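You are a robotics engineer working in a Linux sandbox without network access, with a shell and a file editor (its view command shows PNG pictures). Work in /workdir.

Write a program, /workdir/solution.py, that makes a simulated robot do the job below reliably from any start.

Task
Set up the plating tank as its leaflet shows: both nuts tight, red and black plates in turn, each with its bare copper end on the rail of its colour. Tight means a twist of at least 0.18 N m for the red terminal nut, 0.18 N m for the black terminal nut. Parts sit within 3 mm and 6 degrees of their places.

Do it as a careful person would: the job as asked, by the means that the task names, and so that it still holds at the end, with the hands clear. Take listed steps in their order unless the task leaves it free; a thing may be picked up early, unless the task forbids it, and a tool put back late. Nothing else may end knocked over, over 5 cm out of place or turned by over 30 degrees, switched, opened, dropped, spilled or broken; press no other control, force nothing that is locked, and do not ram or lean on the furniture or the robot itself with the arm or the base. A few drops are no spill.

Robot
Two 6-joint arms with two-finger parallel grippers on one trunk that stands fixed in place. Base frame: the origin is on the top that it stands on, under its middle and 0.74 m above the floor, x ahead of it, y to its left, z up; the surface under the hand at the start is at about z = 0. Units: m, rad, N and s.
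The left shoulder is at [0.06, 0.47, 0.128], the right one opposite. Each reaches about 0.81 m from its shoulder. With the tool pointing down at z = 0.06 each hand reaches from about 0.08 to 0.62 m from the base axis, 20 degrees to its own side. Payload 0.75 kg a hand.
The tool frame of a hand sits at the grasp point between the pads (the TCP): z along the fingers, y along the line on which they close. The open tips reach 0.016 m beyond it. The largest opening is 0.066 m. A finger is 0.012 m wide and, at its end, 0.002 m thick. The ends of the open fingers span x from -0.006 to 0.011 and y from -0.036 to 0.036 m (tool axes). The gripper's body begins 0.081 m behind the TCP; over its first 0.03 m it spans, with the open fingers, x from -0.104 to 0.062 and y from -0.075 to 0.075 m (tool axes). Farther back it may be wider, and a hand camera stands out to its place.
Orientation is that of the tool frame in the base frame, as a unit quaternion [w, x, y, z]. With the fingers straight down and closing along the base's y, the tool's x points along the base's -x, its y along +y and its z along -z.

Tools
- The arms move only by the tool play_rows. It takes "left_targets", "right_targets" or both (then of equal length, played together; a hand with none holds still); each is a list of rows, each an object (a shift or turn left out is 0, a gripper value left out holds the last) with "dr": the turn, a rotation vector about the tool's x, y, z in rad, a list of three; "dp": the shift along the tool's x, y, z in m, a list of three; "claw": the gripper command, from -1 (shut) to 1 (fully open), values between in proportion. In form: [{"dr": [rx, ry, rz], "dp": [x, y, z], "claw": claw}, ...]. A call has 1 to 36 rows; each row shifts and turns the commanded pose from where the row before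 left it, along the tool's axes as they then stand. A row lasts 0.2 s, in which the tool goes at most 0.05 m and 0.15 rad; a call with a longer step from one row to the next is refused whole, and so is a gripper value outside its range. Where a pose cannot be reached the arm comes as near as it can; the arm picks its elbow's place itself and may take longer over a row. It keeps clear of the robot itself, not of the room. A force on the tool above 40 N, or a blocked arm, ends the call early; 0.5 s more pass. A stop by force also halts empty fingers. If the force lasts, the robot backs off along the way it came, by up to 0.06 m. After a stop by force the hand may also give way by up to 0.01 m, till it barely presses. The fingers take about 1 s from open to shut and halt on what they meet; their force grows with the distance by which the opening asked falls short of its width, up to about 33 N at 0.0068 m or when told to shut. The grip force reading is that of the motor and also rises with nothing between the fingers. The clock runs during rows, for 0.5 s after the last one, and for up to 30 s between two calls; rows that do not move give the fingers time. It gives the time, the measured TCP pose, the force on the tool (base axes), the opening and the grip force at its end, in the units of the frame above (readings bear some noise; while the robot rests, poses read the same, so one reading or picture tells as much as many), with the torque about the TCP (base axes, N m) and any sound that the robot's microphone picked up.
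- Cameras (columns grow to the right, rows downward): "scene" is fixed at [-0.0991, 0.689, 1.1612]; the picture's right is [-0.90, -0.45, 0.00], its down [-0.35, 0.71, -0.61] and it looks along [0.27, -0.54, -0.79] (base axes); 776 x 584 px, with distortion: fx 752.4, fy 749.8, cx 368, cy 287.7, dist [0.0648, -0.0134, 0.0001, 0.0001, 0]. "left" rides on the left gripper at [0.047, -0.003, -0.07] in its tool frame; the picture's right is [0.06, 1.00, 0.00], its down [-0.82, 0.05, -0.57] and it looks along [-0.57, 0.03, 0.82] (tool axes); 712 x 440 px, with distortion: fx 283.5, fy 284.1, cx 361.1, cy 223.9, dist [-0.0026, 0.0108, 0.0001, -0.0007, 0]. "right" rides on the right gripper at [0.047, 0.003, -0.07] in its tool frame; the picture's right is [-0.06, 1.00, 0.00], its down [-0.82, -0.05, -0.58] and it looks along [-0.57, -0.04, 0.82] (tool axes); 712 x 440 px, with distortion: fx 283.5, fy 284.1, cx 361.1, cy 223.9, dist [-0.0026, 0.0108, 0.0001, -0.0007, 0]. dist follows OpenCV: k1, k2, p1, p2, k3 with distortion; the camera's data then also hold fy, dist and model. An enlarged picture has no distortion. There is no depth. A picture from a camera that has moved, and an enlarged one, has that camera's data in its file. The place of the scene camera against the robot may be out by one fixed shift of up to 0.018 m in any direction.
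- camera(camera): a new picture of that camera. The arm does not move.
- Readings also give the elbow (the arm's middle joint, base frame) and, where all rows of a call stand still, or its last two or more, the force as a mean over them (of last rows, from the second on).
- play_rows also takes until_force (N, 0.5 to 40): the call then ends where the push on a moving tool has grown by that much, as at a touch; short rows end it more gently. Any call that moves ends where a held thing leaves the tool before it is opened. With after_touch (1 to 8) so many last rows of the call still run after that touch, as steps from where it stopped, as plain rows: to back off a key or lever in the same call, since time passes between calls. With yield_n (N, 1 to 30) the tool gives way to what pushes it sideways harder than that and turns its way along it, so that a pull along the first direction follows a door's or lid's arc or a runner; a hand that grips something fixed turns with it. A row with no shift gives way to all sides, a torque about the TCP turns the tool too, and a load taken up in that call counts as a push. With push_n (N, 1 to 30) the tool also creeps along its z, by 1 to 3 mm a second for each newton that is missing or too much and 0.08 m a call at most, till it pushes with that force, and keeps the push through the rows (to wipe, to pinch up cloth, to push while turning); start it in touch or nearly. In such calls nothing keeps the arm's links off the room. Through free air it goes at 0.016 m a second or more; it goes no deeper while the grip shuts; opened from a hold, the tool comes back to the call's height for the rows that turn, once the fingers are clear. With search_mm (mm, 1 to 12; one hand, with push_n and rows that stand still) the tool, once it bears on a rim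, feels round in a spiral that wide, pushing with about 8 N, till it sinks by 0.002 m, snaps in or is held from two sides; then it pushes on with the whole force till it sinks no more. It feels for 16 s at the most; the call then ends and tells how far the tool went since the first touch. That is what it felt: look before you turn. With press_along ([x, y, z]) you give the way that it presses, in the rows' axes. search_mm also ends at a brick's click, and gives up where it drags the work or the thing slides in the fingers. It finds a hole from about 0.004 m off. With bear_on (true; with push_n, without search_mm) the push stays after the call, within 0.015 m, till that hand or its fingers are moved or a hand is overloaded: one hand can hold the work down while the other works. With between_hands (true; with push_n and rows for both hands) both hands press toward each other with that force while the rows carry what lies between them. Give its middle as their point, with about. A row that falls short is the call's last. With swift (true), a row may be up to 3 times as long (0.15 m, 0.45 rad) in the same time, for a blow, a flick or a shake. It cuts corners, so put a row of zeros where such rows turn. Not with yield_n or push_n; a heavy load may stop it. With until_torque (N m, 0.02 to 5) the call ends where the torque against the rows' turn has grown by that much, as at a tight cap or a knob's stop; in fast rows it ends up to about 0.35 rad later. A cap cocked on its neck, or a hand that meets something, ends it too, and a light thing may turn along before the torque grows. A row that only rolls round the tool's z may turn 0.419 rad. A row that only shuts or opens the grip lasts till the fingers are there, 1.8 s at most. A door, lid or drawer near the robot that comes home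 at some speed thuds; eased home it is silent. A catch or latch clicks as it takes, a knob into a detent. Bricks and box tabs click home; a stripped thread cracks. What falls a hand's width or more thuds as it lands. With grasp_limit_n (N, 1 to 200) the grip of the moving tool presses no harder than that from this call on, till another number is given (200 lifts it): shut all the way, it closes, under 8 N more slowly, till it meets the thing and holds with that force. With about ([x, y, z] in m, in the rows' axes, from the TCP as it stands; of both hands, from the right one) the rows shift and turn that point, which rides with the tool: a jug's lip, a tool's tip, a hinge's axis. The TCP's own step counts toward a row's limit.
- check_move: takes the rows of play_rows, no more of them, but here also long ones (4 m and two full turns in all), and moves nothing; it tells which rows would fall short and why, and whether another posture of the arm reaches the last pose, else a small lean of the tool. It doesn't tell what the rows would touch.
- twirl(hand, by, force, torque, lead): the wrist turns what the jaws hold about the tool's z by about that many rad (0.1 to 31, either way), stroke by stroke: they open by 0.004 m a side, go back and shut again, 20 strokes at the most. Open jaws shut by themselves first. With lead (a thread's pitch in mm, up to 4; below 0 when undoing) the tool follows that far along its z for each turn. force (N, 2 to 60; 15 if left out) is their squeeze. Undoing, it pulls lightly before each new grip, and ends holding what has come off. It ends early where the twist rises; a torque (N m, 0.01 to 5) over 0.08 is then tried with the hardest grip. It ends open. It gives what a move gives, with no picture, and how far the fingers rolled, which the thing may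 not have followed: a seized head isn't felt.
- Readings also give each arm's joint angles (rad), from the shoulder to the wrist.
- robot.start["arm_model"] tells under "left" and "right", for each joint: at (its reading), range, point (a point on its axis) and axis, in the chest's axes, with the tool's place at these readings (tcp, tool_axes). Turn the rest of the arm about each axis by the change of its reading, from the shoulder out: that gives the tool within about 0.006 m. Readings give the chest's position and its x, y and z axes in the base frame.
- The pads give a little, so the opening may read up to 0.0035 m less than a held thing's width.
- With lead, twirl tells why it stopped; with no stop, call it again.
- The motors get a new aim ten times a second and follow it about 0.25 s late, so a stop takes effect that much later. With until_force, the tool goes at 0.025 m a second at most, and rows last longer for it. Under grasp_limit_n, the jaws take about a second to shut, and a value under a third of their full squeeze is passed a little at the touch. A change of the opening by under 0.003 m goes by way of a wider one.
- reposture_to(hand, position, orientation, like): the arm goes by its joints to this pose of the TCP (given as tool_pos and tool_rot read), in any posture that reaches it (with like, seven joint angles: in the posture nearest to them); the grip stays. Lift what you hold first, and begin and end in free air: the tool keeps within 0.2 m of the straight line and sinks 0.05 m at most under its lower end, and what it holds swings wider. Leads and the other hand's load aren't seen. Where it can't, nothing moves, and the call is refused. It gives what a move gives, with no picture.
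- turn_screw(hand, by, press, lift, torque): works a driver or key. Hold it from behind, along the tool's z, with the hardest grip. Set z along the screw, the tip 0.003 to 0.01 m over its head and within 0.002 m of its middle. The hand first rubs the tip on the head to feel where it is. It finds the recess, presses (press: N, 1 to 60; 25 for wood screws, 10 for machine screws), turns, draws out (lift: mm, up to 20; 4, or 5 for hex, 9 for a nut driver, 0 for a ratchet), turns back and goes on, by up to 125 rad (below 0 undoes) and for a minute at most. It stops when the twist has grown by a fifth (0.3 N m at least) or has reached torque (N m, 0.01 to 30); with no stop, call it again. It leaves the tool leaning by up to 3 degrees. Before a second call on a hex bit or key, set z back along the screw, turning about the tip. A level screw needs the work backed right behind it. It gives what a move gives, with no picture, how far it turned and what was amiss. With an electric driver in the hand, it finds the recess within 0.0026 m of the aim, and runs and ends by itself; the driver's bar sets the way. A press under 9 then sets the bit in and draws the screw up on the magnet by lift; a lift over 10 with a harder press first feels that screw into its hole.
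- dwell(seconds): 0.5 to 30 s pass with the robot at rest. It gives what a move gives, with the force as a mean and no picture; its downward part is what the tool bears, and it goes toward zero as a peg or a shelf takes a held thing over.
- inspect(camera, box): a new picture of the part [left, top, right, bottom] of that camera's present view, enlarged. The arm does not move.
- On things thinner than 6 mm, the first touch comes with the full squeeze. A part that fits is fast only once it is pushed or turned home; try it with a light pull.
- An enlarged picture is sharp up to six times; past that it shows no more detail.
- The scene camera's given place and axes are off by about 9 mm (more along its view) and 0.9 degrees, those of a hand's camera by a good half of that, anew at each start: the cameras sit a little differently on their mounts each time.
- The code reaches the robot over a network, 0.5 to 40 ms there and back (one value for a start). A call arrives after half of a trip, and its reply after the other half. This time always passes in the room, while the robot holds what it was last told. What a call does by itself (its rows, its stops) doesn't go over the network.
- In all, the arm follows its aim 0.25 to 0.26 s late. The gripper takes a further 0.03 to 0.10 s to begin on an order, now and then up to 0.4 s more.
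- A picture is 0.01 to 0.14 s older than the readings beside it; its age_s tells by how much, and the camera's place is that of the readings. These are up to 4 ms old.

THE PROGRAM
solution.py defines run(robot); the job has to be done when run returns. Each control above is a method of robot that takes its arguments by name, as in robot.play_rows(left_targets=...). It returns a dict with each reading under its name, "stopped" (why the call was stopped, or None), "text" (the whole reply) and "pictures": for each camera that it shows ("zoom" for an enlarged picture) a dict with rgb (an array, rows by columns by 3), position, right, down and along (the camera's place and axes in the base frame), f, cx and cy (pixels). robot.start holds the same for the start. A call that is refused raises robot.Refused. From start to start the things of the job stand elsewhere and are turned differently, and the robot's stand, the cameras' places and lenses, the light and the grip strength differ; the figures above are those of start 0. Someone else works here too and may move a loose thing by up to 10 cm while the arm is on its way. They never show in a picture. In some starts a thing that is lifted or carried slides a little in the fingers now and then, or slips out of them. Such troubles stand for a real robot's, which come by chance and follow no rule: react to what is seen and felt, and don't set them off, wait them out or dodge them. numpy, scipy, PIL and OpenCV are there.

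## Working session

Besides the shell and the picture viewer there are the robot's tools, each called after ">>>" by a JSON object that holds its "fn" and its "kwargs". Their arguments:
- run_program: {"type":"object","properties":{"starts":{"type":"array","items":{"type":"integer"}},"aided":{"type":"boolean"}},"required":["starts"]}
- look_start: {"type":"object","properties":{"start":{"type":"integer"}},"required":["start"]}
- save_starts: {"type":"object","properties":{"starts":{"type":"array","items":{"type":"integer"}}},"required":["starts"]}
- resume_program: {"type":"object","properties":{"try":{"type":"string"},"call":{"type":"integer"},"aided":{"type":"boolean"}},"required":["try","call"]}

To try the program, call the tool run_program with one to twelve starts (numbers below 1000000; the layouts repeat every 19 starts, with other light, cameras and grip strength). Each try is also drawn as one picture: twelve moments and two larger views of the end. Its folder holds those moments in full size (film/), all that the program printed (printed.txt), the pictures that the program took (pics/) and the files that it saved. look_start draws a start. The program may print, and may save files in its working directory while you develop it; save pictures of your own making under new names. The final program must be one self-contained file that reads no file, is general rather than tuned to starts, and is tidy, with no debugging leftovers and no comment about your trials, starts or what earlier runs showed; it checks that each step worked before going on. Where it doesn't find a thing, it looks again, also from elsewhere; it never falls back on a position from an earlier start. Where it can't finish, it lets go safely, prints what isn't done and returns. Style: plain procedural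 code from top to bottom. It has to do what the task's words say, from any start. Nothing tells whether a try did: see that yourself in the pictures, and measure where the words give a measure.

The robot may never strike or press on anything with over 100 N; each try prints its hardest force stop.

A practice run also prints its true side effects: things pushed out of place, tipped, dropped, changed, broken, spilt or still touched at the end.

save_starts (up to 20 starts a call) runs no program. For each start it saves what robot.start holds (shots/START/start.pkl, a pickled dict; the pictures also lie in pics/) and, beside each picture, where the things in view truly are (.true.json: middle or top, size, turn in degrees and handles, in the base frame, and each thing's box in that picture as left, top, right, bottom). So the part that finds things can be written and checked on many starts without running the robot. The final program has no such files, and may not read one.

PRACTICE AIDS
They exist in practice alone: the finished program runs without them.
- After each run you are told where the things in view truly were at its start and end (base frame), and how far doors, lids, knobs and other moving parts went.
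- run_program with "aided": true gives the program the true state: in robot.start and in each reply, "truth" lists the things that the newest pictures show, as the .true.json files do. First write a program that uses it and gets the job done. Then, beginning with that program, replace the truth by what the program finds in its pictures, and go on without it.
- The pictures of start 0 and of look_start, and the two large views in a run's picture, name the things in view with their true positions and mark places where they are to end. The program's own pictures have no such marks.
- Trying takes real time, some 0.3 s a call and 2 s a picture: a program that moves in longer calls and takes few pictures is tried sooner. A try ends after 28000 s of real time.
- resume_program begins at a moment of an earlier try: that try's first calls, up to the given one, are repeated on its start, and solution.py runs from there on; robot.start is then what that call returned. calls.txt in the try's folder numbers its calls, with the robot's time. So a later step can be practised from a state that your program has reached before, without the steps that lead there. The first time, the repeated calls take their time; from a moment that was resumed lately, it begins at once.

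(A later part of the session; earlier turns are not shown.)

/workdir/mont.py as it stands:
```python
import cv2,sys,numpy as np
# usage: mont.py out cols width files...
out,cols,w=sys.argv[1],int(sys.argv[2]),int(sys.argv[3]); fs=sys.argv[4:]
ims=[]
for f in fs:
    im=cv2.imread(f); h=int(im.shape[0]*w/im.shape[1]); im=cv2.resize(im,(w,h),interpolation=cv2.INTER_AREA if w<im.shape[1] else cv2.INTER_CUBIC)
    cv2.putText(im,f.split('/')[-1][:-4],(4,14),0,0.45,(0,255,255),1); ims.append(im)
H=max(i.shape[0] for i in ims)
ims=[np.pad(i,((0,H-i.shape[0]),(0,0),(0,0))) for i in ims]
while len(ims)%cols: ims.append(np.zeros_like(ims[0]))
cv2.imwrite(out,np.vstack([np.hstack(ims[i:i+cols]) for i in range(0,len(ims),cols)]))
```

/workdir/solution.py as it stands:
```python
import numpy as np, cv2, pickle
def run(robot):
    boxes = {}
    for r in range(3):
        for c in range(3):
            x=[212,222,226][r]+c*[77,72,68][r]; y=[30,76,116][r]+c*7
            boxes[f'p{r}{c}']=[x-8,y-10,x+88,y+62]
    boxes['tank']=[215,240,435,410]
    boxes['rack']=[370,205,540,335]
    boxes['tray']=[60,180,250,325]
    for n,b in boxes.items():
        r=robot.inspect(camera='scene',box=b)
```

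View /workdir/v/a.png

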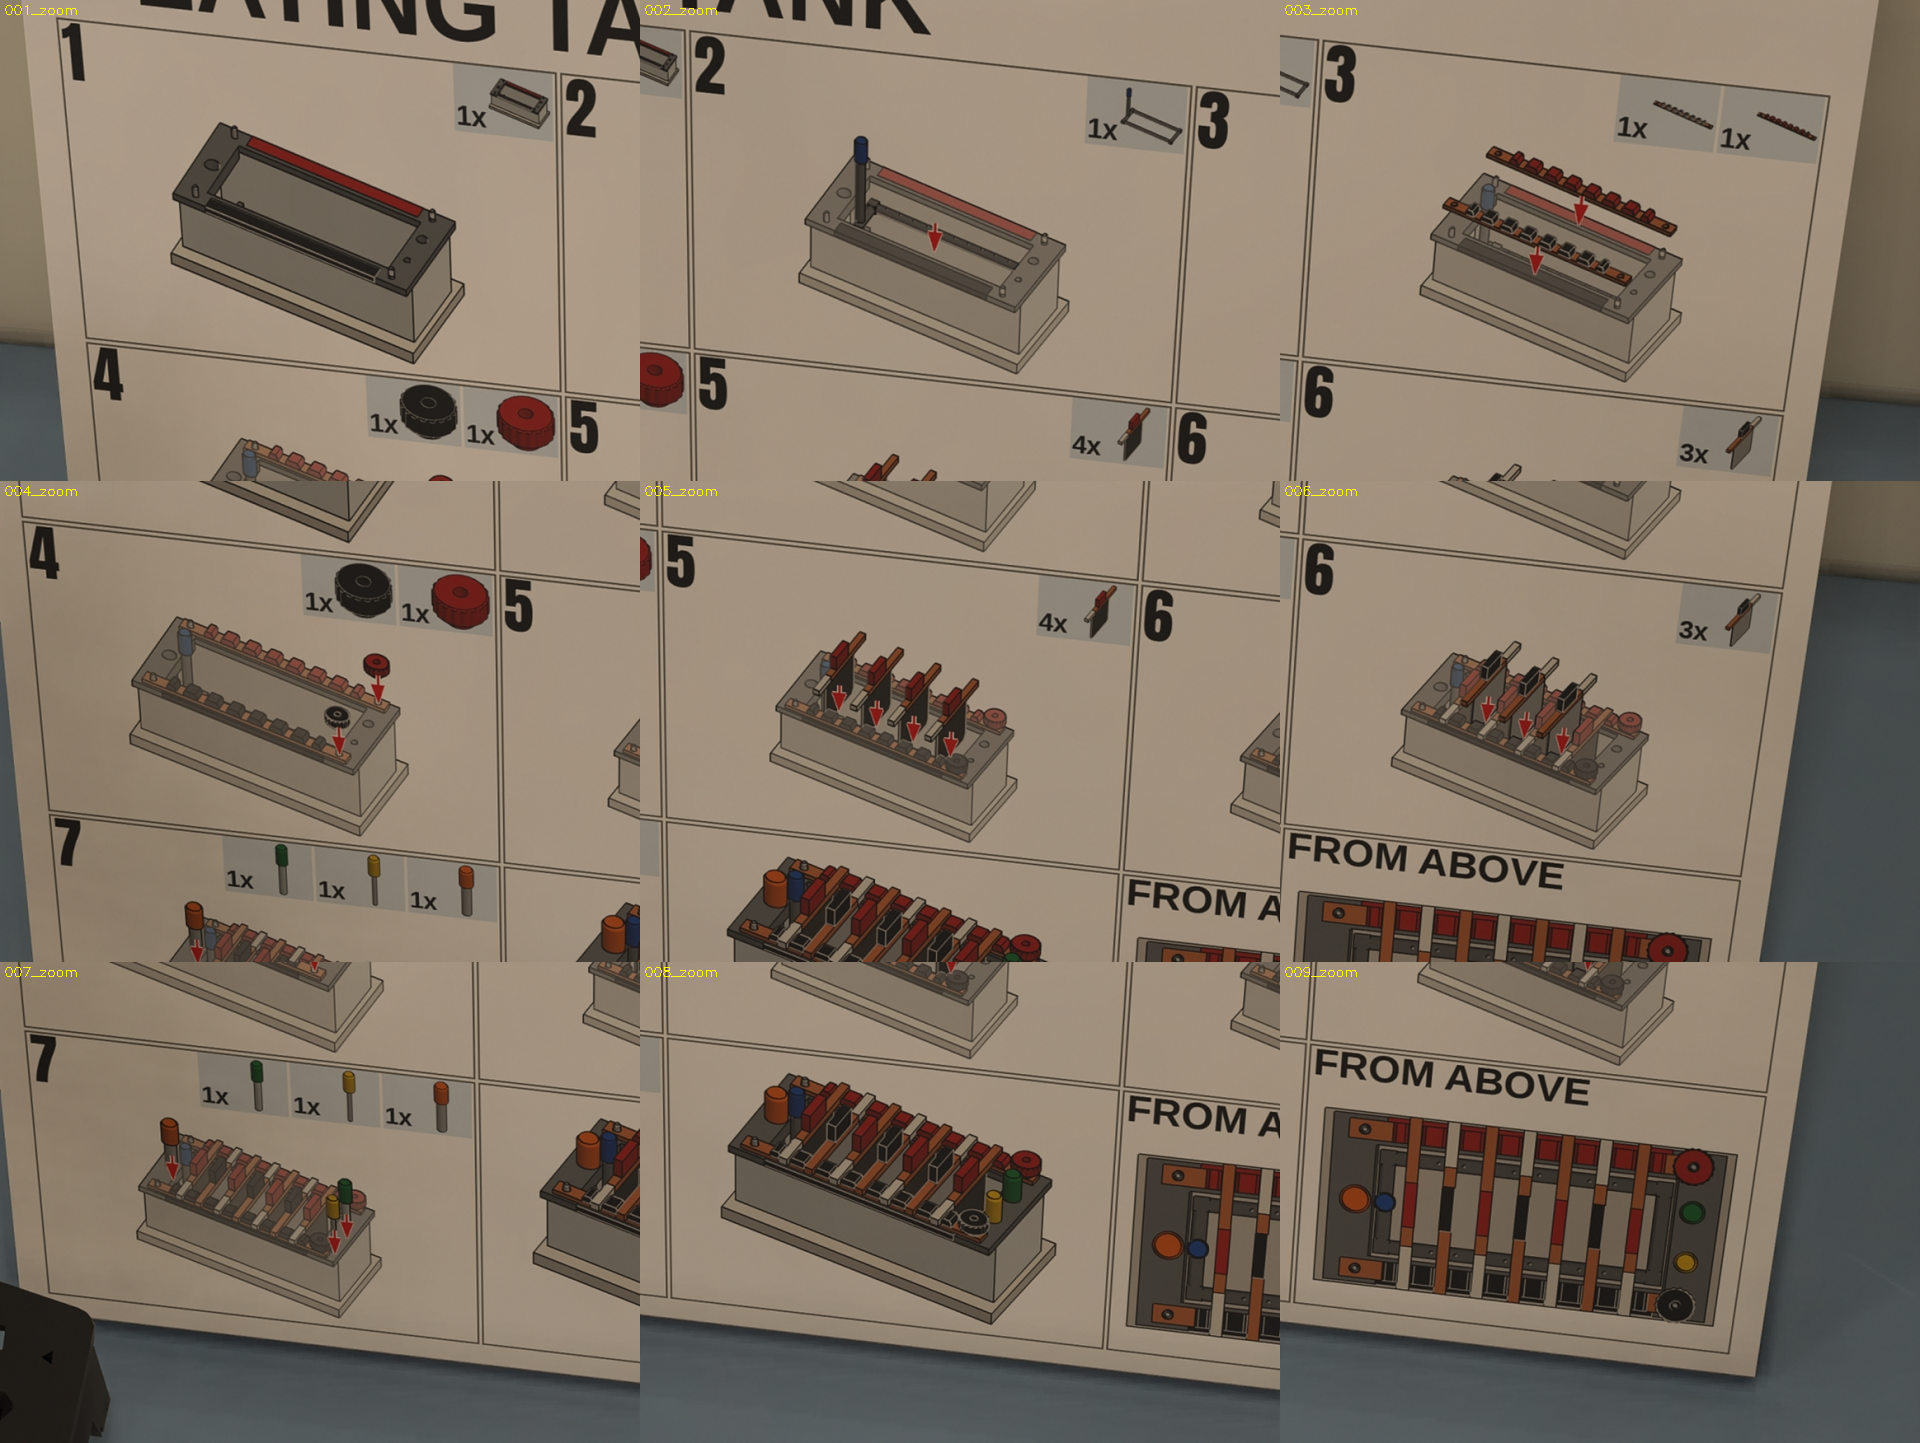

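View /workdir/v/b.png

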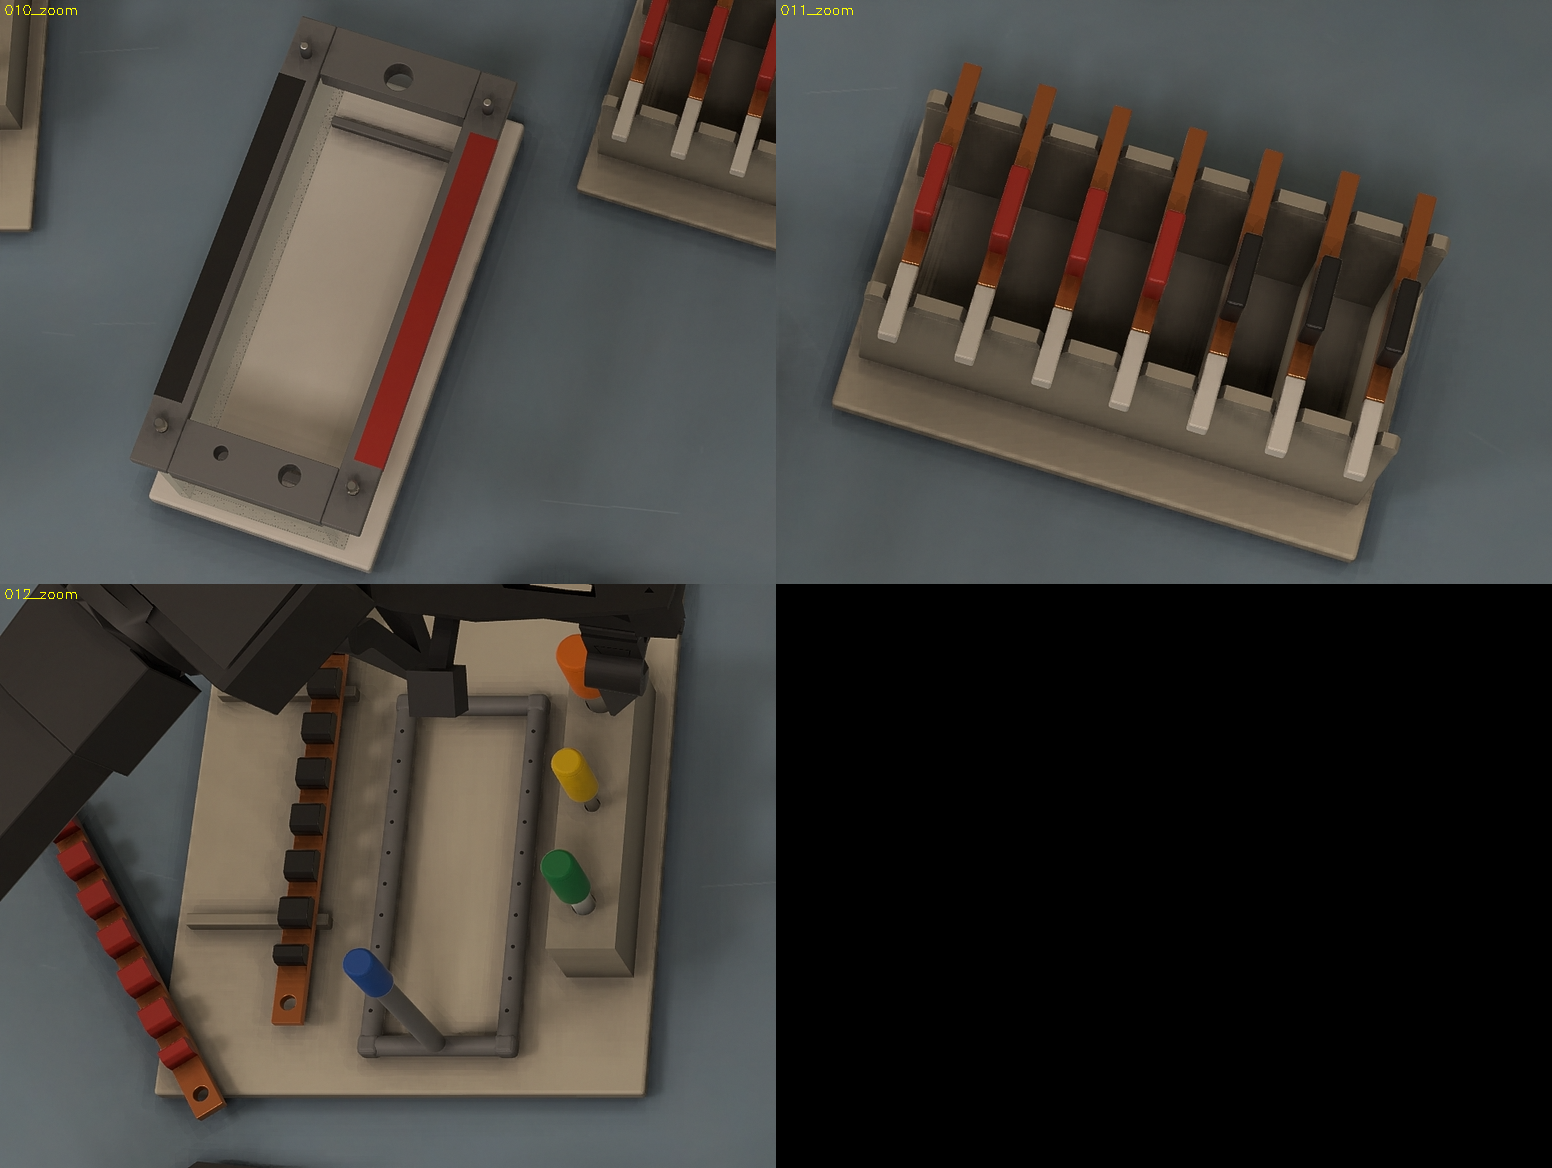

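```bash
cd /workdir; cat > exp_base.py <<'EOF'
import numpy as np, cv2, pickle, time
from scipy.spatial.transform import Rotation as Rot
np.set_printoptions(precision=4, suppress=True, linewidth=200)
LOG=[]
S={}
def call(name, **kw):
    r=getattr(S['robot'],name)(**kw)
    if 'left_tool_pos' in r: S['r']=r
    LOG.append((name,kw,{k:(v if k!='pictures' else {c:{a:b for a,b in p.items() if a!='rgb'} for c,p in v.items()}) for k,v in r.items()}))
    return r
def T(p,R):
    M=np.eye(4); M[:3,:3]=R; M[:3,3]=p; return M
def read(h):
    r=S['r']; q=r[h+'_tool_rot']
    return T(r[h+'_tool_pos'],Rot.from_quat([q[1],q[2],q[3],q[0]]).as_matrix())
def down(yaw,lean=0):
    return Rot.from_euler('z',yaw,degrees=True).as_matrix()@np.diag([-1.,1,-1])@Rot.from_euler('y',-lean,degrees=True).as_matrix()
def rows_to(A,B,step=0.03,turn=0.12):
    rv=Rot.from_matrix(A[:3,:3].T@B[:3,:3]).as_rotvec(); d=B[:3,3]-A[:3,3]
    n=int(max(1,np.ceil(np.linalg.norm(d)/step),np.ceil(np.linalg.norm(rv)/turn)))
    return [dict(dr=(rv/n).tolist(),dp=((A[:3,:3]@Rot.from_rotvec(rv*i/n).as_matrix()).T@d/n).tolist()) for i in range(n)]
def move(h,B,claw=None,step=0.03,**kw):
    rows=rows_to(read(h),B,step)
    if claw is not None: rows[0]['claw']=claw
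    for i in range(0,len(rows),36): r=call('play_rows',**{h+'_targets':rows[i:i+36]},**kw)
    return r
def err(h,B):
    A=read(h); return np.r_[(A[:3,3]-B[:3,3])*1000,np.degrees(Rot.from_matrix(A[:3,:3]@B[:3,:3].T).as_rotvec())].round(2)
def run(robot):
    S['robot']=robot; S['r']=robot.start
    LOG.append(('start',{}, {k:(v if k!='pictures' else {c:{a:b for a,b in p.items() if a!='rgb'} for c,p in v.items()}) for k,v in robot.start.items()}))
    try: main(robot)
    finally: pickle.dump(LOG,open('log.pkl','wb'))
EOF
cat > e1.py <<'EOF'
def main(robot):
    import os; print(os.getcwd(), os.cpu_count())
    h='left'
    B=T([0.26,0.15,0.2],down(0))
    t=time.time(); r=move(h,B); print(time.time()-t, r['text'], list(r.keys()), list(r['pictures'].keys()))
    print(err(h,B))
    for i in range(3):
        call('play_rows',left_targets=[{}]); print('still',err(h,B))
    for i in range(5):
        move(h,B); print('corr',err(h,B),S['r']['left_wrist_force'])
    for ax in range(3):
        for sg in (1,-1):
            A=read(h); out=[]
            for i in range(8):
                d=np.zeros(3); d[ax]=sg*0.001
                call('play_rows',left_targets=[dict(dp=(A[:3,:3].T@d).tolist())]); out.append(np.r_[err(h,A),S['r']['left_wrist_force']])
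            print('axis',ax,sg); print(np.array(out))
    t=time.time(); r=call('camera',camera='left'); print(time.time()-t,r['text'],list(r.keys()))
    t=time.time(); r=call('inspect',camera='left',box=[178,110,534,330]); print(time.time()-t,r['text'],list(r.keys()))
    r=call('check_move',left_targets=[dict(dp=[-0.5,0,0])]); print(r['text'],list(r.keys()))
    r=call('play_rows',left_targets=[dict(claw=-1)]); print(r['text'])
    call('camera',camera='left')
    r=call('play_rows',left_targets=[dict(claw=-0.5)]); print(r['left_gripper_width'])
    call('camera',camera='left')
EOF
cat exp_base.py e1.py > solution.py
```

```text
(no output)
```

>>> {"fn": "run_program", "kwargs": {"starts": [5]}}

```text
start 5: the program ran to its end; ended at 45 s after 64 calls; force stops 0; side effects: none; picture: runs/005_start5/film.png
truly, at the start (base frame, m): plating tank middle [0.19, 0.135, 0.054], turned 168.0 degrees; air sparger middle [0.315, 0.421, 0.069], turned 6.0 degrees; red bus rail middle [0.274, 0.581, 0.012], turned -142.0 degrees; black bus rail middle [0.343, 0.494, 0.023], turned 6.0 degrees; anode plate middle [0.337, -0.017, 0.062], turned -101.0 degrees; cathode plate middle [0.311, -0.142, 0.062], turned -101.0 degrees; anode plate middle [0.33, -0.048, 0.062], turned -101.0 degrees; cathode plate middle [0.305, -0.174, 0.062], turned -101.0 degrees; anode plate middle [0.324, -0.08, 0.062], turned -101.0 degrees; cathode plate middle [0.299, -0.205, 0.062], turned -101.0 degrees; anode plate middle [0.318, -0.111, 0.062], turned -101.0 degrees; immersion heater middle [0.398, 0.357, 0.053], turned -84.0 degrees; stem thermometer middle [0.343, 0.351, 0.053], turned -84.0 degrees; reference probe middle [0.293, 0.346, 0.053], turned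 -84.0 degrees; red terminal nut middle [0.407, 0.104, 0.009], turned 164.0 degrees; black terminal nut middle [0.409, 0.192, 0.009], turned 142.0 degrees
truly, at the end (base frame, m): plating tank middle [0.19, 0.135, 0.054], turned 168.0 degrees; air sparger middle [0.315, 0.421, 0.069], turned 6.0 degrees; red bus rail middle [0.274, 0.581, 0.012], turned -142.0 degrees; black bus rail middle [0.343, 0.494, 0.023], turned 6.0 degrees; anode plate middle [0.337, -0.017, 0.062], turned -101.0 degrees; cathode plate middle [0.311, -0.142, 0.062], turned -101.0 degrees; anode plate middle [0.33, -0.048, 0.062], turned -101.0 degrees; cathode plate middle [0.305, -0.174, 0.062], turned -101.0 degrees; anode plate middle [0.324, -0.08, 0.062], turned -101.0 degrees; cathode plate middle [0.299, -0.205, 0.062], turned -101.0 degrees; anode plate middle [0.318, -0.111, 0.062], turned -101.0 degrees; immersion heater middle [0.398, 0.357, 0.053], turned -84.0 degrees; stem thermometer middle [0.343, 0.351, 0.053], turned -84.0 degrees; reference probe middle [0.293, 0.346, 0.053], turned -84.0 degrees; red terminal nut middle [0.407, 0.104, 0.009], turned 164.0 degrees; black terminal nut middle [0.409, 0.192, 0.009], turned 142.0 degrees
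.1   0.    0.   -0.    0.11 -0.6   1.7  -1.5 ]
 [ 0.1   0.    0.1   0.   -0.    0.11 -0.3   1.2  -1.9 ]
 [ 0.1   0.    0.1   0.   -0.    0.11 -2.7   3.8  -3.5 ]
 [ 0.1  -0.2   0.9  -0.11 -0.    0.   -4.1   7.6  -3.4 ]
 [ 0.4  -1.1   2.2  -0.23 -0.    0.   -3.7   8.1  -4.8 ]]
axis 2 1
[[ 0.   -0.1   0.5   0.    0.    0.   -3.7   8.3  -4.  ]
 [ 0.1  -0.3   1.9   0.    0.    0.   -4.    8.6  -3.6 ]
 [ 0.1  -0.5   2.7   0.    0.    0.   -3.6   7.4  -3.9 ]
 [ 0.1  -0.3   3.5   0.    0.    0.   -4.6   8.1  -5.  ]
 [ 0.1  -0.2   4.9   0.    0.    0.   -3.2   8.2  -4.  ]
 [ 0.1  -0.2   5.2   0.11  0.   -0.   -3.9   9.1  -4.2 ]
 [ 0.   -0.5   6.2   0.11  0.   -0.   -3.5   7.9  -3.6 ]
 [-0.3  -0.4   7.1   0.11  0.   -0.   -4.    7.4  -3.8 ]]
axis 2 -1
[[ 0.1  -0.2   0.1   0.    0.    0.   -2.5   5.7  -1.1 ]
 [ 0.7  -0.7   0.2  -0.23 -0.23  0.   -1.9   4.7  -1.2 ]
 [ 1.1  -1.3   0.1  -0.34 -0.23  0.   -1.2   3.2   1.9 ]
 [ 1.4  -2.2  -0.6  -0.46 -0.23  0.   -1.4   2.6   1.5 ]
 [ 1.6  -2.6  -0.6  -0.57 -0.34  0.    0.1   0.4   1.8 ]
 [ 2.   -3.   -0.5  -0.69 -0.46  0.    1.6  -0.7   2.6 ]
 [ 2.1  -3.1  -1.8  -0.69 -0.46  0.    1.   -0.6   3.9 ]
 [ 2.   -3.3  -2.7  -0.69 -0.46  0.    1.5  -1.1   4.3 ]]
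1.5000133514404297 taken ['stopped', 'text', 'taken', 'pictures']
1.1909422874450684 2.00 times; it has an f, cx and cy of its own ['stopped', 'text', '2.00 times; it has an f, cx and cy of its own', 'pictures']
left hand would fall short: row 1 (row 1: the arm is stretched; short by 0.264 m and 0.0 rad; no clear posture reaches the last pose from here) ['stopped', 'text', 'left hand would fall short', 'pictures']
t: 43.9
left_tool_pos: [0.2594, 0.1488, 0.2032]
left_tool_rot: [-0.001, -0.002, 1.0, -0.004]
left_wrist_force: [0.8, -2.5, 3.1]
left_mean force: [1.07, -0.98, 3.15]
left_torque: [0.07, -0.07, 0.02]
left_gripper_width: 0.0001
left_finger_force: 14.8
left_joint angles: [1.012, 0.059, 0.0, 1.581, 0.007, 1.494, 1.014]
left_elbow: [0.1019, 0.4062, 0.4263]
right_tool_pos: [0.395, -0.4691, 0.2023]
right_tool_rot: [-0.01, 0.0, 1.0, 0.0]
right_wrist_force: [-0.2, 0.6, -0.9]
right_mean force: [0.28, 0.16, -0.23]
right_torque: [-0.03, 0.03, -0.01]
right_gripper_width: 0.0657
right_finger_force: 0.0
right_joint angles: [0.003, -0.063, 0.0, 1.73, 0.0, 1.496, 0.002]
right_elbow: [0.1018, -0.468, 0.4315]
left joints allow a turn about the tool's z of: [4.014, -1.92]
chest position: [0.0001, 0.0002, 0.1279]
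chest axes: [[1.0, 0.0, 0.0], [0.0, 1.0, 0.0], [0.0, 0.0, 1.0]]
0.016
```

```bash
cd /workdir; D=$(ls -d runs/* | tail -1); ls $D $D/pics; cat $D/printed.txt
```

```text
runs/005_start5:
calls.txt
film
film.png
log.pkl
pics
printed.txt
solution.py

runs/005_start5/pics:
000_left.json
000_left.png
000_right.json
000_right.png
000_scene.json
000_scene.png
066_left.json
066_left.png
067_zoom.json
067_zoom.png
070_left.json
070_left.png
072_left.json
072_left.png
/workdir/runs/005_start5 2
1.5770549774169922 t: 2.0
left_tool_pos: [0.2599, 0.154, 0.1984]
left_tool_rot: [-0.002, 0.0, 1.0, 0.006]
left_wrist_force: [-3.4, 6.7, -3.1]
left_torque: [0.04, 0.09, -0.08]
left_gripper_width: 0.066
left_finger_force: 0.0
left_joint angles: [1.009, 0.061, 0.0, 1.595, -0.003, 1.497, 1.007]
left_elbow: [0.1015, 0.4042, 0.4238]
right_tool_pos: [0.3948, -0.4692, 0.2022]
right_tool_rot: [-0.01, 0.0, 1.0, -0.001]
right_wrist_force: [-3.6, 0.5, -0.4]
right_torque: [-0.03, -0.09, -0.04]
right_gripper_width: 0.0657
right_finger_force: 0.0
right_joint angles: [0.003, -0.063, 0.0, 1.731, -0.002, 1.494, 0.003]
right_elbow: [0.098, -0.4679, 0.4308]
left joints allow a turn about the tool's z of: [4.014, -1.92]
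chest position: [0.0001, 0.0002, 0.1279]
chest axes: [[1.0, 0.0, 0.0], [0.0, 1.0, 0.0], [0.0, 0.0, 1.0]] ['stopped', 'text', 't', 'left_tool_pos', 'left_tool_rot', 'left_wrist_force', 'left_torque', 'left_gripper_width', 'left_finger_force', 'left_joint angles', 'left_elbow', 'right_tool_pos', 'right_tool_rot', 'right_wrist_force', 'right_torque', 'right_gripper_width', 'right_finger_force', 'right_joint angles', 'right_elbow', "left joints allow a turn about the tool's z of", 'chest position', 'chest axes', 'pictures'] []
[-0.1   4.   -1.6   0.69  0.23  0.  ]
still [ 0.5   3.4  -1.8   0.57  0.    0.11]
still [ 0.6   3.3  -1.7   0.57  0.    0.  ]
still [ 0.6   3.2  -1.6   0.57  0.    0.  ]
corr [ 0.7   0.5   0.1   0.23 -0.11  0.  ] [-3.7, 8.7, -3.6]
corr [ 0.2  -0.8   0.   -0.11 -0.11 -0.11] [-1.9, 5.2, -2.1]
corr [ 0.2  -1.    0.   -0.11 -0.11 -0.11] [-0.2, 2.2, 0.0]
corr [ 0.3  -1.1   0.   -0.11 -0.11 -0.11] [0.9, -0.8, 1.1]
corr [-0.8  -1.2   0.2  -0.23  0.23  0.  ] [2.0, -2.3, 1.4]
axis 0 1
[[ 0.    0.1   0.    0.11 -0.   -0.   -1.5   2.2  -0.8 ]
 [ 0.    0.1   0.    0.11 -0.   -0.   -1.7   2.6  -1.2 ]
 [ 0.4   0.6  -0.1   0.11  0.11  0.11 -2.9   2.8  -2.2 ]
 [ 0.5   0.8   0.    0.12  0.12  0.23 -5.1   6.1  -3.4 ]
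 [ 1.5   1.2  -0.3   0.23  0.12  0.34 -5.6   7.3  -4.4 ]
 [ 2.    1.6  -0.5   0.23  0.12  0.34 -5.1   8.2  -4.3 ]
 [ 2.9   1.1  -1.    0.34  0.12  0.34 -5.7   6.8  -4.2 ]
 [ 3.7   0.9  -0.1   0.34  0.23  0.46 -5.    7.   -3.9 ]]
axis 0 -1
[[ 0.1  -0.1   0.    0.    0.    0.   -2.2   5.1  -1.6 ]
 [ 0.1  -0.1   0.1   0.    0.    0.   -2.5   3.5  -1.4 ]
 [ 0.1  -0.1   0.1  -0.11 -0.    0.    0.3  -0.8   0.6 ]
 [ 0.2  -0.2   0.1  -0.11 -0.11 -0.11  1.6  -2.1   1.  ]
 [ 0.2  -0.2   0.   -0.11 -0.11 -0.11  3.7  -3.3   1.8 ]
 [-0.2  -0.5   0.   -0.11 -0.11 -0.11  3.9  -3.5   2.2 ]
 [-0.4  -0.9  -0.1  -0.12 -0.11 -0.23  3.3  -3.8   2.7 ]
 [-1.7  -1.5  -0.2  -0.12 -0.11 -0.23  4.9  -5.2   3.5 ]]
axis 1 1
[[-0.6   0.9  -2.1   0.23  0.12 -0.    5.9  -7.3   3.1 ]
 [-0.9   1.3  -2.6   0.34  0.12 -0.    5.1  -8.1   2.9 ]
 [-1.    1.7  -2.4   0.34  0.12 -0.    6.1  -9.    2.3 ]
 [-2.    3.   -2.5   0.34  0.12 -0.    5.2  -7.8   3.4 ]
 [-2.2   3.4  -2.3   0.34  0.12 -0.    5.   -8.5   1.  ]
 [-2.7   4.3  -2.9   0.34  0.23 -0.    4.7  -8.    2.7 ]
 [-3.2   4.7  -2.6   0.34  0.12 -0.    5.3  -8.9   3.2 ]
 [-3.4   5.6  -2.2   0.34  0.12 -0.    5.8  -9.1   1.8 ]]
axis 1 -1
[[ 0.    0.1   0.    0.    0.    0.    4.5  -8.3   2.5 ]
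 [ 0.1   0.    0.    0.    0.    0.    2.9  -6.    2.  ]
 [ 0.1   0.1   0.    0.    0.    0.    1.8  -3.2   0.3 ]
 [ 0.1   0.1   0.    0.   -0.    0.11 -0.6   1.7  -1.5 ]
 [ 0.1   0.    0.1   0.   -0.    0.11 -0.3   1.2  -1.9 ]
 [ 0.1   0.    0.1   0.   -0.    0.11 -2.7   3.8  -3.5 ]
 [ 0.1  -0.2   0.9  -0.11 -0.    0.   -4.1   7.6  -3.4 ]
 [ 0.4  -1.1   2.2  -0.23 -0.    0.   -3.7   8.1  -4.8 ]]
axis 2 1
[[ 0.   -0.1   0.5   0.    0.    0.   -3.7   8.3  -4.  ]
 [ 0.1  -0.3   1.9   0.    0.    0.   -4.    8.6  -3.6 ]
 [ 0.1  -0.5   2.7   0.    0.    0.   -3.6   7.4  -3.9 ]
 [ 0.1  -0.3   3.5   0.    0.    0.   -4.6   8.1  -5.  ]
 [ 0.1  -0.2   4.9   0.    0.    0.   -3.2   8.2  -4.  ]
 [ 0.1  -0.2   5.2   0.11  0.   -0.   -3.9   9.1  -4.2 ]
 [ 0.   -0.5   6.2   0.11  0.   -0.   -3.5   7.9  -3.6 ]
 [-0.3  -0.4   7.1   0.11  0.   -0.   -4.    7.4  -3.8 ]]
axis 2 -1
[[ 0.1  -0.2   0.1   0.    0.    0.   -2.5   5.7  -1.1 ]
 [ 0.7  -0.7   0.2  -0.23 -0.23  0.   -1.9   4.7  -1.2 ]
 [ 1.1  -1.3   0.1  -0.34 -0.23  0.   -1.2   3.2   1.9 ]
 [ 1.4  -2.2  -0.6  -0.46 -0.23  0.   -1.4   2.6   1.5 ]
 [ 1.6  -2.6  -0.6  -0.57 -0.34  0.    0.1   0.4   1.8 ]
 [ 2.   -3.   -0.5  -0.69 -0.46  0.    1.6  -0.7   2.6 ]
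 [ 2.1  -3.1  -1.8  -0.69 -0.46  0.    1.   -0.6   3.9 ]
 [ 2.   -3.3  -2.7  -0.69 -0.46  0.    1.5  -1.1   4.3 ]]
1.5000133514404297 taken ['stopped', 'text', 'taken', 'pictures']
1.1909422874450684 2.00 times; it has an f, cx and cy of its own ['stopped', 'text', '2.00 times; it has an f, cx and cy of its own', 'pictures']
left hand would fall short: row 1 (row 1: the arm is stretched; short by 0.264 m and 0.0 rad; no clear posture reaches the last pose from here) ['stopped', 'text', 'left hand would fall short', 'pictures']
t: 43.9
left_tool_pos: [0.2594, 0.1488, 0.2032]
left_tool_rot: [-0.001, -0.002, 1.0, -0.004]
left_wrist_force: [0.8, -2.5, 3.1]
left_mean force: [1.07, -0.98, 3.15]
left_torque: [0.07, -0.07, 0.02]
left_gripper_width: 0.0001
left_finger_force: 14.8
left_joint angles: [1.012, 0.059, 0.0, 1.581, 0.007, 1.494, 1.014]
left_elbow: [0.1019, 0.4062, 0.4263]
right_tool_pos: [0.395, -0.4691, 0.2023]
right_tool_rot: [-0.01, 0.0, 1.0, 0.0]
right_wrist_force: [-0.2, 0.6, -0.9]
right_mean force: [0.28, 0.16, -0.23]
right_torque: [-0.03, 0.03, -0.01]
right_gripper_width: 0.0657
right_finger_force: 0.0
right_joint angles: [0.003, -0.063, 0.0, 1.73, 0.0, 1.496, 0.002]
right_elbow: [0.1018, -0.468, 0.4315]
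left joints allow a turn about the tool's z of: [4.014, -1.92]
chest position: [0.0001, 0.0002, 0.1279]
chest axes: [[1.0, 0.0, 0.0], [0.0, 1.0, 0.0], [0.0, 0.0, 1.0]]
0.016
```

```bash
cd /workdir; P=runs/005_start5/pics; python3 mont.py v/a.png 2 712 $P/066_left.png $P/067_zoom.png $P/070_left.png $P/072_left.png; cat $P/066_left.json $P/067_zoom.json
```

```text
{"position": [0.2131, 0.1467, 0.2743], "right": [-0.0644, 0.9978, -0.0087], "down": [0.8164, 0.0576, 0.5747], "along": [0.5739, 0.03, -0.8183], "f": 283.5, "cx": 361.1, "cy": 223.9, "fy": 284.1, "dist": [-0.0026, 0.0108, 0.0001, -0.0007, 0], "model": "radial", "age_s": 0.037}{"position": [0.2131, 0.1467, 0.2743], "right": [-0.0644, 0.9978, -0.0087], "down": [0.8164, 0.0576, 0.5747], "along": [0.5739, 0.03, -0.8183], "f": 567.5, "cx": 365.5, "cy": 229.1, "age_s": 0.033}
```

View /workdir/v/a.png

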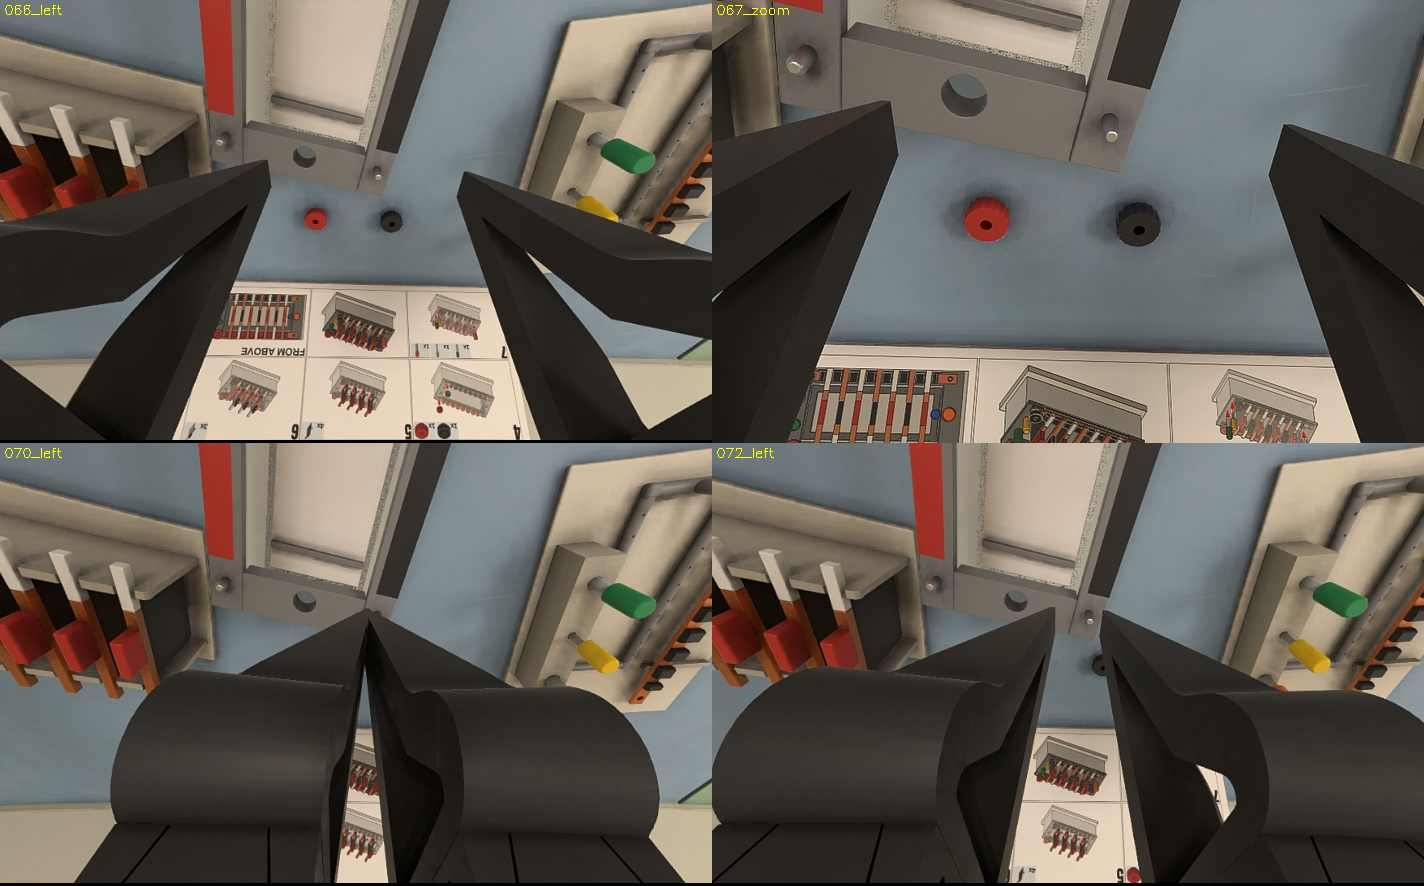

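```bash
cd /workdir; cat > kin_test.py <<'EOF'
import pickle,numpy as np,json
from scipy.spatial.transform import Rotation as Rot
np.set_printoptions(precision=4,suppress=True,linewidth=200)
def fk(m,q):
    M=np.eye(4); pts=[]
    for j in range(7):
        a=np.array(m['axis'][j]); p=np.array(m['point'][j])
        pts.append((M[:3,:3]@p+M[:3,3],M[:3,:3]@a))
        R=Rot.from_rotvec(a*(q[j]-m['at'][j])).as_matrix(); E=np.eye(4); E[:3,:3]=R; E[:3,3]=p-R@p; M=M@E
    return M[:3,:3]@m['tcp']+M[:3,3], M[:3,:3]@np.array(m['tool_axes']).T,pts
for s in (0,5):
  d=pickle.load(open(f'shots/{s}/start.pkl','rb'))
  for h in ('left','right'):
    p,R,pts=fk(d['arm_model'][h],np.zeros(7)); print(h,p,R.ravel()); print(np.array([np.r_[a,b] for a,b in pts])) if s==0 else 0
SH={'L':np.array([.06,.47]),'R':np.array([.06,-.47])}
for s in range(19):
    th={}
    for c in ['scene','left','right']:
        for t in json.load(open(f'shots/{s}/pics/000_{c}.true.json'))['things']: th[t['name']]=t
    t=th['plating tank']; c=np.array(t['centre'][:2]); a=np.radians(t['yaw']); R=np.array([[np.cos(a),-np.sin(a)],[np.sin(a),np.cos(a)]])
    f=lambda p:'%3d/%3d'%tuple(np.linalg.norm(p-SH[k])*1000 for k in 'LR')
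    g=lambda x,y:f(c+R@[x,y])
    print('%2d'%s,'%4d'%t['yaw'],'riser',g(-.09,0),'railR',g(0,.05),'railB',g(0,-.05),'studR',g(.104,.05),'nutR',f(th['red terminal nut']['centre'][:2]),'studB',g(.104,-.05),'nutB',f(th['black terminal nut']['centre'][:2]),'heat',g(-.11,0),'probes',g(.11,0),'grn',f(th['reference probe']['centre'][:2]),'s1',g(-.075,0),'s7',g(.075,0))
EOF
python3 kin_test.py
```

```text
left [0.1195 0.47   0.7998] [ 1.      0.0007 -0.0006 -0.0006  1.      0.      0.0006 -0.      1.    ]
[[ 0.06    0.47   -0.048   0.      0.     -1.    ]
 [ 0.06    0.47    0.     -0.      1.      0.    ]
 [ 0.06    0.47    0.      0.      0.      0.    ]
 [ 0.1195  0.47    0.3    -0.      1.     -0.    ]
 [ 0.1195  0.47    0.5001 -0.0002  0.     -1.    ]
 [ 0.1195  0.47    0.6    -0.0001  1.     -0.    ]
 [ 0.1195  0.47    0.7047 -0.0002 -0.     -1.    ]]
right [ 0.1195 -0.4701  0.7998] [ 1.     -0.0007 -0.0007  0.0007  1.     -0.      0.0007  0.      1.    ]
[[ 0.06   -0.47   -0.048   0.      0.      1.    ]
 [ 0.06   -0.47    0.     -0.      1.      0.    ]
 [ 0.06   -0.47    0.      0.      0.      0.    ]
 [ 0.1196 -0.47    0.3001 -0.      1.      0.    ]
 [ 0.1196 -0.47    0.5    -0.     -0.      1.    ]
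 [ 0.1196 -0.47    0.6     0.0001  1.      0.    ]
 [ 0.1195 -0.47    0.7048  0.0001 -0.      1.    ]]
left [0.1194 0.47   0.7998] [ 1.      0.001  -0.0009 -0.0009  1.      0.      0.0008 -0.      1.    ]
right [ 0.1195 -0.4701  0.7998] [ 1.     -0.0009 -0.0008  0.001   1.     -0.0001  0.0008  0.0001  1.    ]
 0 -153 riser 561/541 railR 612/438 railB 513/497 studR 630/353 nutR 542/710 studB 533/424 nutB 537/825 heat 563/558 probes 583/383 grn 398/656 s1 560/528 s7 574/408
 1  115 riser 637/500 railR 544/505 railB 554/587 studR 440/574 nutR 179/881 studB 452/648 nutB 438/930 heat 656/492 probes 438/614 grn 328/688 s1 622/507 s7 472/591
 2  -14 riser 489/545 railR 519/614 railB 586/519 studR 603/652 nutR 433/902 studB 662/563 nutB 498/937 heat 476/542 probes 636/610 grn 328/734 s1 499/547 s7 608/594
 3  -16 riser 477/480 railR 484/530 railB 565/431 studR 556/550 nutR 456/642 studB 628/454 nutB 367/582 heat 468/482 probes 595/504 grn 304/677 s1 484/479 s7 571/494
 4   17 riser 356/659 railR 343/751 railB 432/674 studR 406/818 nutR 167/972 studB 484/747 nutB 482/1040 heat 352/648 probes 447/786 grn 259/838 s1 360/667 s7 426/761
 5  168 riser 415/625 railR 402/568 railB 318/668 studR 362/577 nutR 504/670 studB 267/676 nutB 446/748 heat 429/628 probes 312/628 grn 263/848 s1 405/623 s7 324/623
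 6 -179 riser 581/526 railR 590/436 railB 496/526 studR 564/396 nutR 481/789 studB 466/494 nutB 460/964 heat 591/538 probes 514/443 grn 346/720 s1 574/518 s7 521/453
 7  -88 riser 538/513 railR 641/468 railB 606/410 studR 737/394 nutR 502/854 studB 706/324 nutB 702/523 heat 520/531 probes 726/353 grn 439/610 s1 552/500 s7 692/378
 8   -9 riser 449/502 railR 442/559 railB 530/461 studR 505/585 nutR 392/899 studB 583/491 nutB 332/647 heat 443/503 probes 547/540 grn 327/689 s1 454/503 s7 526/528
 9  105 riser 602/541 railR 501/566 railB 537/637 studR 402/648 nutR 590/689 studB 445/711 nutB 347/646 heat 621/529 probes 416/683 grn 321/751 s1 588/551 s7 447/656
10 -160 riser 594/548 railR 630/445 railB 531/509 studR 631/365 nutR 597/654 studB 532/440 nutB 383/583 heat 599/564 probes 582/397 grn 398/656 s1 591/535 s7 579/420
11  -82 riser 417/584 railR 518/531 railB 495/482 studR 617/448 nutR 443/853 studB 598/389 nutB 694/466 heat 398/603 probes 612/412 grn 323/690 s1 432/571 s7 577/440
12  -91 riser 458/568 railR 561/507 railB 522/466 studR 655/419 nutR 453/849 studB 622/369 nutB 497/458 heat 441/587 probes 642/386 grn 371/640 s1 472/554 s7 609/417
13  163 riser 662/547 railR 630/465 railB 561/561 studR 564/441 nutR 536/872 studB 486/541 nutB 418/926 heat 678/556 probes 520/491 grn 398/656 s1 651/540 s7 542/495
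14 -154 riser 507/588 railR 553/486 railB 453/552 studR 567/408 nutR 438/856 studB 470/484 nutB 400/669 heat 510/605 probes 520/441 grn 328/688 s1 505/576 s7 512/464
15 -164 riser 558/602 railR 581/501 railB 483/572 studR 569/429 nutR 509/839 studB 470/511 nutB 594/676 heat 566/617 probes 519/465 grn 370/685 s1 553/590 s7 521/486
16 -167 riser 614/474 railR 649/375 railB 550/452 studR 649/311 nutR 492/608 studB 550/400 nutB 459/504 heat 619/489 probes 600/352 grn 372/635 s1 610/463 s7 598/369
17  178 riser 681/505 railR 681/408 railB 592/491 studR 644/354 nutR 419/575 studB 549/446 nutB 517/782 heat 692/519 probes 594/397 grn 439/610 s1 673/495 s7 606/411
18  178 riser 675/474 railR 680/379 railB 589/464 studR 649/329 nutR 550/774 studB 552/424 nutB 509/729 heat 686/487 probes 599/374 grn 430/614 s1 668/464 s7 608/386
```

```bash
cd /workdir; cat > exp_kin.py <<'EOF'
SIDE={'left':1.,'right':-1.}
LO=np.array([-3.054,-1.815,0.035,-3.054,-1.83,-3.054]); HI=np.array([3.054,1.2217,3.106,3.054,2.199,3.054])
def Rz(a): c,s=np.cos(a),np.sin(a); return np.array([[c,-s,0],[s,c,0],[0,0,1.]])
def Ry(a): c,s=np.cos(a),np.sin(a); return np.array([[c,0,s],[0,1.,0],[-s,0,c]])
def fk(h,q):
    s=-SIDE[h]; R=Rz(s*q[0])@Ry(q[1]); p=np.array([.06,.47*SIDE[h],.128])+R@[.0595,0,.3]
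    R=R@Ry(q[2]); p=p+R[:,2]*.3; R=R@Rz(s*q[3])@Ry(q[4])@Rz(s*q[5])
    return T(p+R[:,2]*.1998,R)
def ik(h,M):
    s=-SIDE[h]; w=M[:3,3]-.1998*M[:3,2]-[.06,.47*SIDE[h],.128]
    a=np.arctan2(w[1],w[0]); r=np.hypot(w[0],w[1]); d=np.linalg.norm(w); L=np.hypot(.0595,.3); o=np.arctan2(.0595,.3)
    c=(d*d-L*L-.09)/(2*L*.3)
    if abs(c)>1: return None
    e=np.arccos(c); q1=np.arctan2(r,w[2])-np.arctan2(.3*np.sin(e),L+.3*np.cos(e))-o; q2=e+o
    W=(Rz(a)@Ry(q1+q2)).T@M[:3,:3]
    return np.array([s*a,q1,q2,s*np.arctan2(W[1,2],W[0,2]),np.arccos(np.clip(W[2,2],-1,1)),s*np.arctan2(W[2,1],-W[2,0])])
C={}
def cmd(h):
    if h not in C: C[h]=read(h)
    return C[h]
def play(h,poses,claw=None,**kw):
    rows=[]; A=cmd(h)
    for B in poses:
        rows+=rows_to(A,B,0.045,0.14); A=B
    if claw is not None: rows[0]['claw']=claw
    for i in range(0,len(rows),36): r=call('play_rows',**{h+'_targets':rows[i:i+36]},**kw)
    C[h]=A
    if r['stopped']: print('STOPPED',r['stopped']); C[h]=read(h)
    return r
def jmove(h,B,claw=None):
    q0,q1=ik(h,cmd(h)),ik(h,B); n=int(np.ceil(max(np.abs(q1-q0).max()/.12,np.linalg.norm(B[:3,3]-cmd(h)[:3,3])/.04,1)))
    return play(h,[fk(h,q0+(q1-q0)*(i+1)/n) for i in range(n)],claw)
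def ok(h,B):
    q=ik(h,B); return q is not None and (q>LO+.05).all() and (q<HI-.05).all() and q[2]>.4
def look_pose(target,yaw,lean,dist,ang=18):
    R=down(yaw,lean); d=R@[-np.sin(np.radians(ang)),0,np.cos(np.radians(ang))]
    return T(np.array(target)-dist*d-R@[.047,0,-.07],R)
EOF
cat > e2.py <<'EOF'
def main(robot):
    h='left'
    print(ik(h,read(h)),robot.start['left_joint angles'])
    for p,yaw in (([.26,.2,.2],0),([.3,0,.17],-40),([.25,.4,.2],0),([.45,.4,.12],30)):
        B=T(p,down(yaw)); jmove(h,B); q=ik(h,B); print('posture',q)
        D=np.array([.03,.03,.03,.06,.06,.06])
        for sg in ([1,1,-1,1,1,1],[1,1,1,-1,1,-1]):
            out=[]
            for s in (1,-1):
                play(h,[fk(h,q+s*D*sg)]); a=(ik(h,read(h))-q-s*D*sg)*1000
                play(h,[cmd(h)]*4); b=(ik(h,read(h))-q-s*D*sg)*1000
                print(s*np.array(sg),a.round(1),b.round(1),S['r']['left_wrist_force'],S['r']['left_torque'])
        for hold,amps in ((1,[2,1.7,1.4,1.2,1,.8,.6,.4]),(2,[1.6,1.3,1.1,.9,.7,.5])):
            for s in (1,-1):
                play(h,[fk(h,q+s*D)])
                d=np.array([.008,.008,.008,.015,.015,.015])
                play(h,[fk(h,q+d*a*(-1)**i*-s) for i,a in enumerate(amps) for _ in range(hold)]+[B])
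                print('dither',hold,s,((ik(h,read(h))-q)*1000).round(1),err(h,B))
    jmove(h,T([.3,.3,.25],down(0)))
    for tgt,views in (([.19,.135,.1],[(0,0,.22),(-40,0,.2),(-90,0,.2),(-90,-25,.2),(-130,0,.22),(-180,0,.22),(40,0,.22),(90,0,.2)]),
                      ([.29,.113,.1],[(-12,0,.14),(-60,0,.15),(-150,0,.15)]),([.09,.157,.1],[(-190,0,.14),(-120,0,.15),(-50,0,.15)]),
                      ([.315,.421,.03],[(0,0,.27),(-90,0,.27),(-170,0,.27),(90,0,.27)]),([.343,.351,.07],[(-90,0,.19),(-40,15,.19),(90,0,.19)]),
                      ([.407,.15,.01],[(-30,0,.18),(-60,15,.19)]),([.274,.581,.012],[(40,0,.16),(90,0,.16)])):
        for yaw,lean,d in views:
            B=look_pose(tgt,yaw,lean,d)
            if not ok(h,B): print('skip',tgt,yaw); continue
            if abs(ik(h,B)-ik(h,cmd(h)))[:2].max()>.3:
                A=cmd(h).copy(); A[2,3]=.22; A2=B.copy(); A2[2,3]=.22; jmove(h,A)
                if ok(h,A2): jmove(h,A2)
            jmove(h,B); play(h,[B]*2); print(tgt,yaw,lean,B[:3,3],len(LOG))
            call('inspect',camera=h,box=[118,0,594,294])
    A=cmd(h).copy(); A[2,3]=.25; jmove(h,A)
    h='right'
    for yaw,lean,d in [(0,0,.2),(45,0,.2),(90,0,.22),(130,0,.2),(-45,0,.2),(-80,0,.22)]:
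        B=look_pose([.318,-.111,.09],yaw,lean,d)
        if not ok(h,B): print('skip',yaw); continue
        jmove(h,B); play(h,[B]*2); print(yaw,lean,B[:3,3],len(LOG))
        call('inspect',camera=h,box=[118,0,594,294])
    for b in ([215,240,435,410],[60,180,250,325]): call('inspect',camera='scene',box=b)
EOF
cat exp_base.py exp_kin.py e2.py > solution.py; python3 -c "
exec(open('solution.py').read())
print(down(0,30)); print(look_pose([0,0,0],0,0,.2), look_pose([0,0,0],0,25,.2))
q=np.array([.9,.3,1.2,.3,1.5,-2]); print(ik('left',fk('left',q)),ik('right',fk('right',q)))
"
```

```text
[[-0.866  0.     0.5  ]
 [ 0.     1.     0.   ]
 [-0.5    0.    -0.866]]
[[-1.      0.      0.     -0.0148]
 [ 0.      1.      0.      0.    ]
 [ 0.      0.     -1.      0.1202]
 [ 0.      0.      0.      1.    ]] [[-0.9063  0.      0.4226 -0.0642]
 [ 0.      1.      0.      0.    ]
 [-0.4226  0.     -0.9063  0.1027]
 [ 0.      0.      0.      1.    ]]
[ 0.9  0.3  1.2  0.3  1.5 -2. ] [ 0.9  0.3  1.2  0.3  1.5 -2. ]
```

```bash
cd /workdir; sed -i 's/\[.45,.4,.12\]/[.45,.4,.17]/' e2.py; cat exp_base.py exp_kin.py e2.py > solution.py
```

```text
(no output)
```

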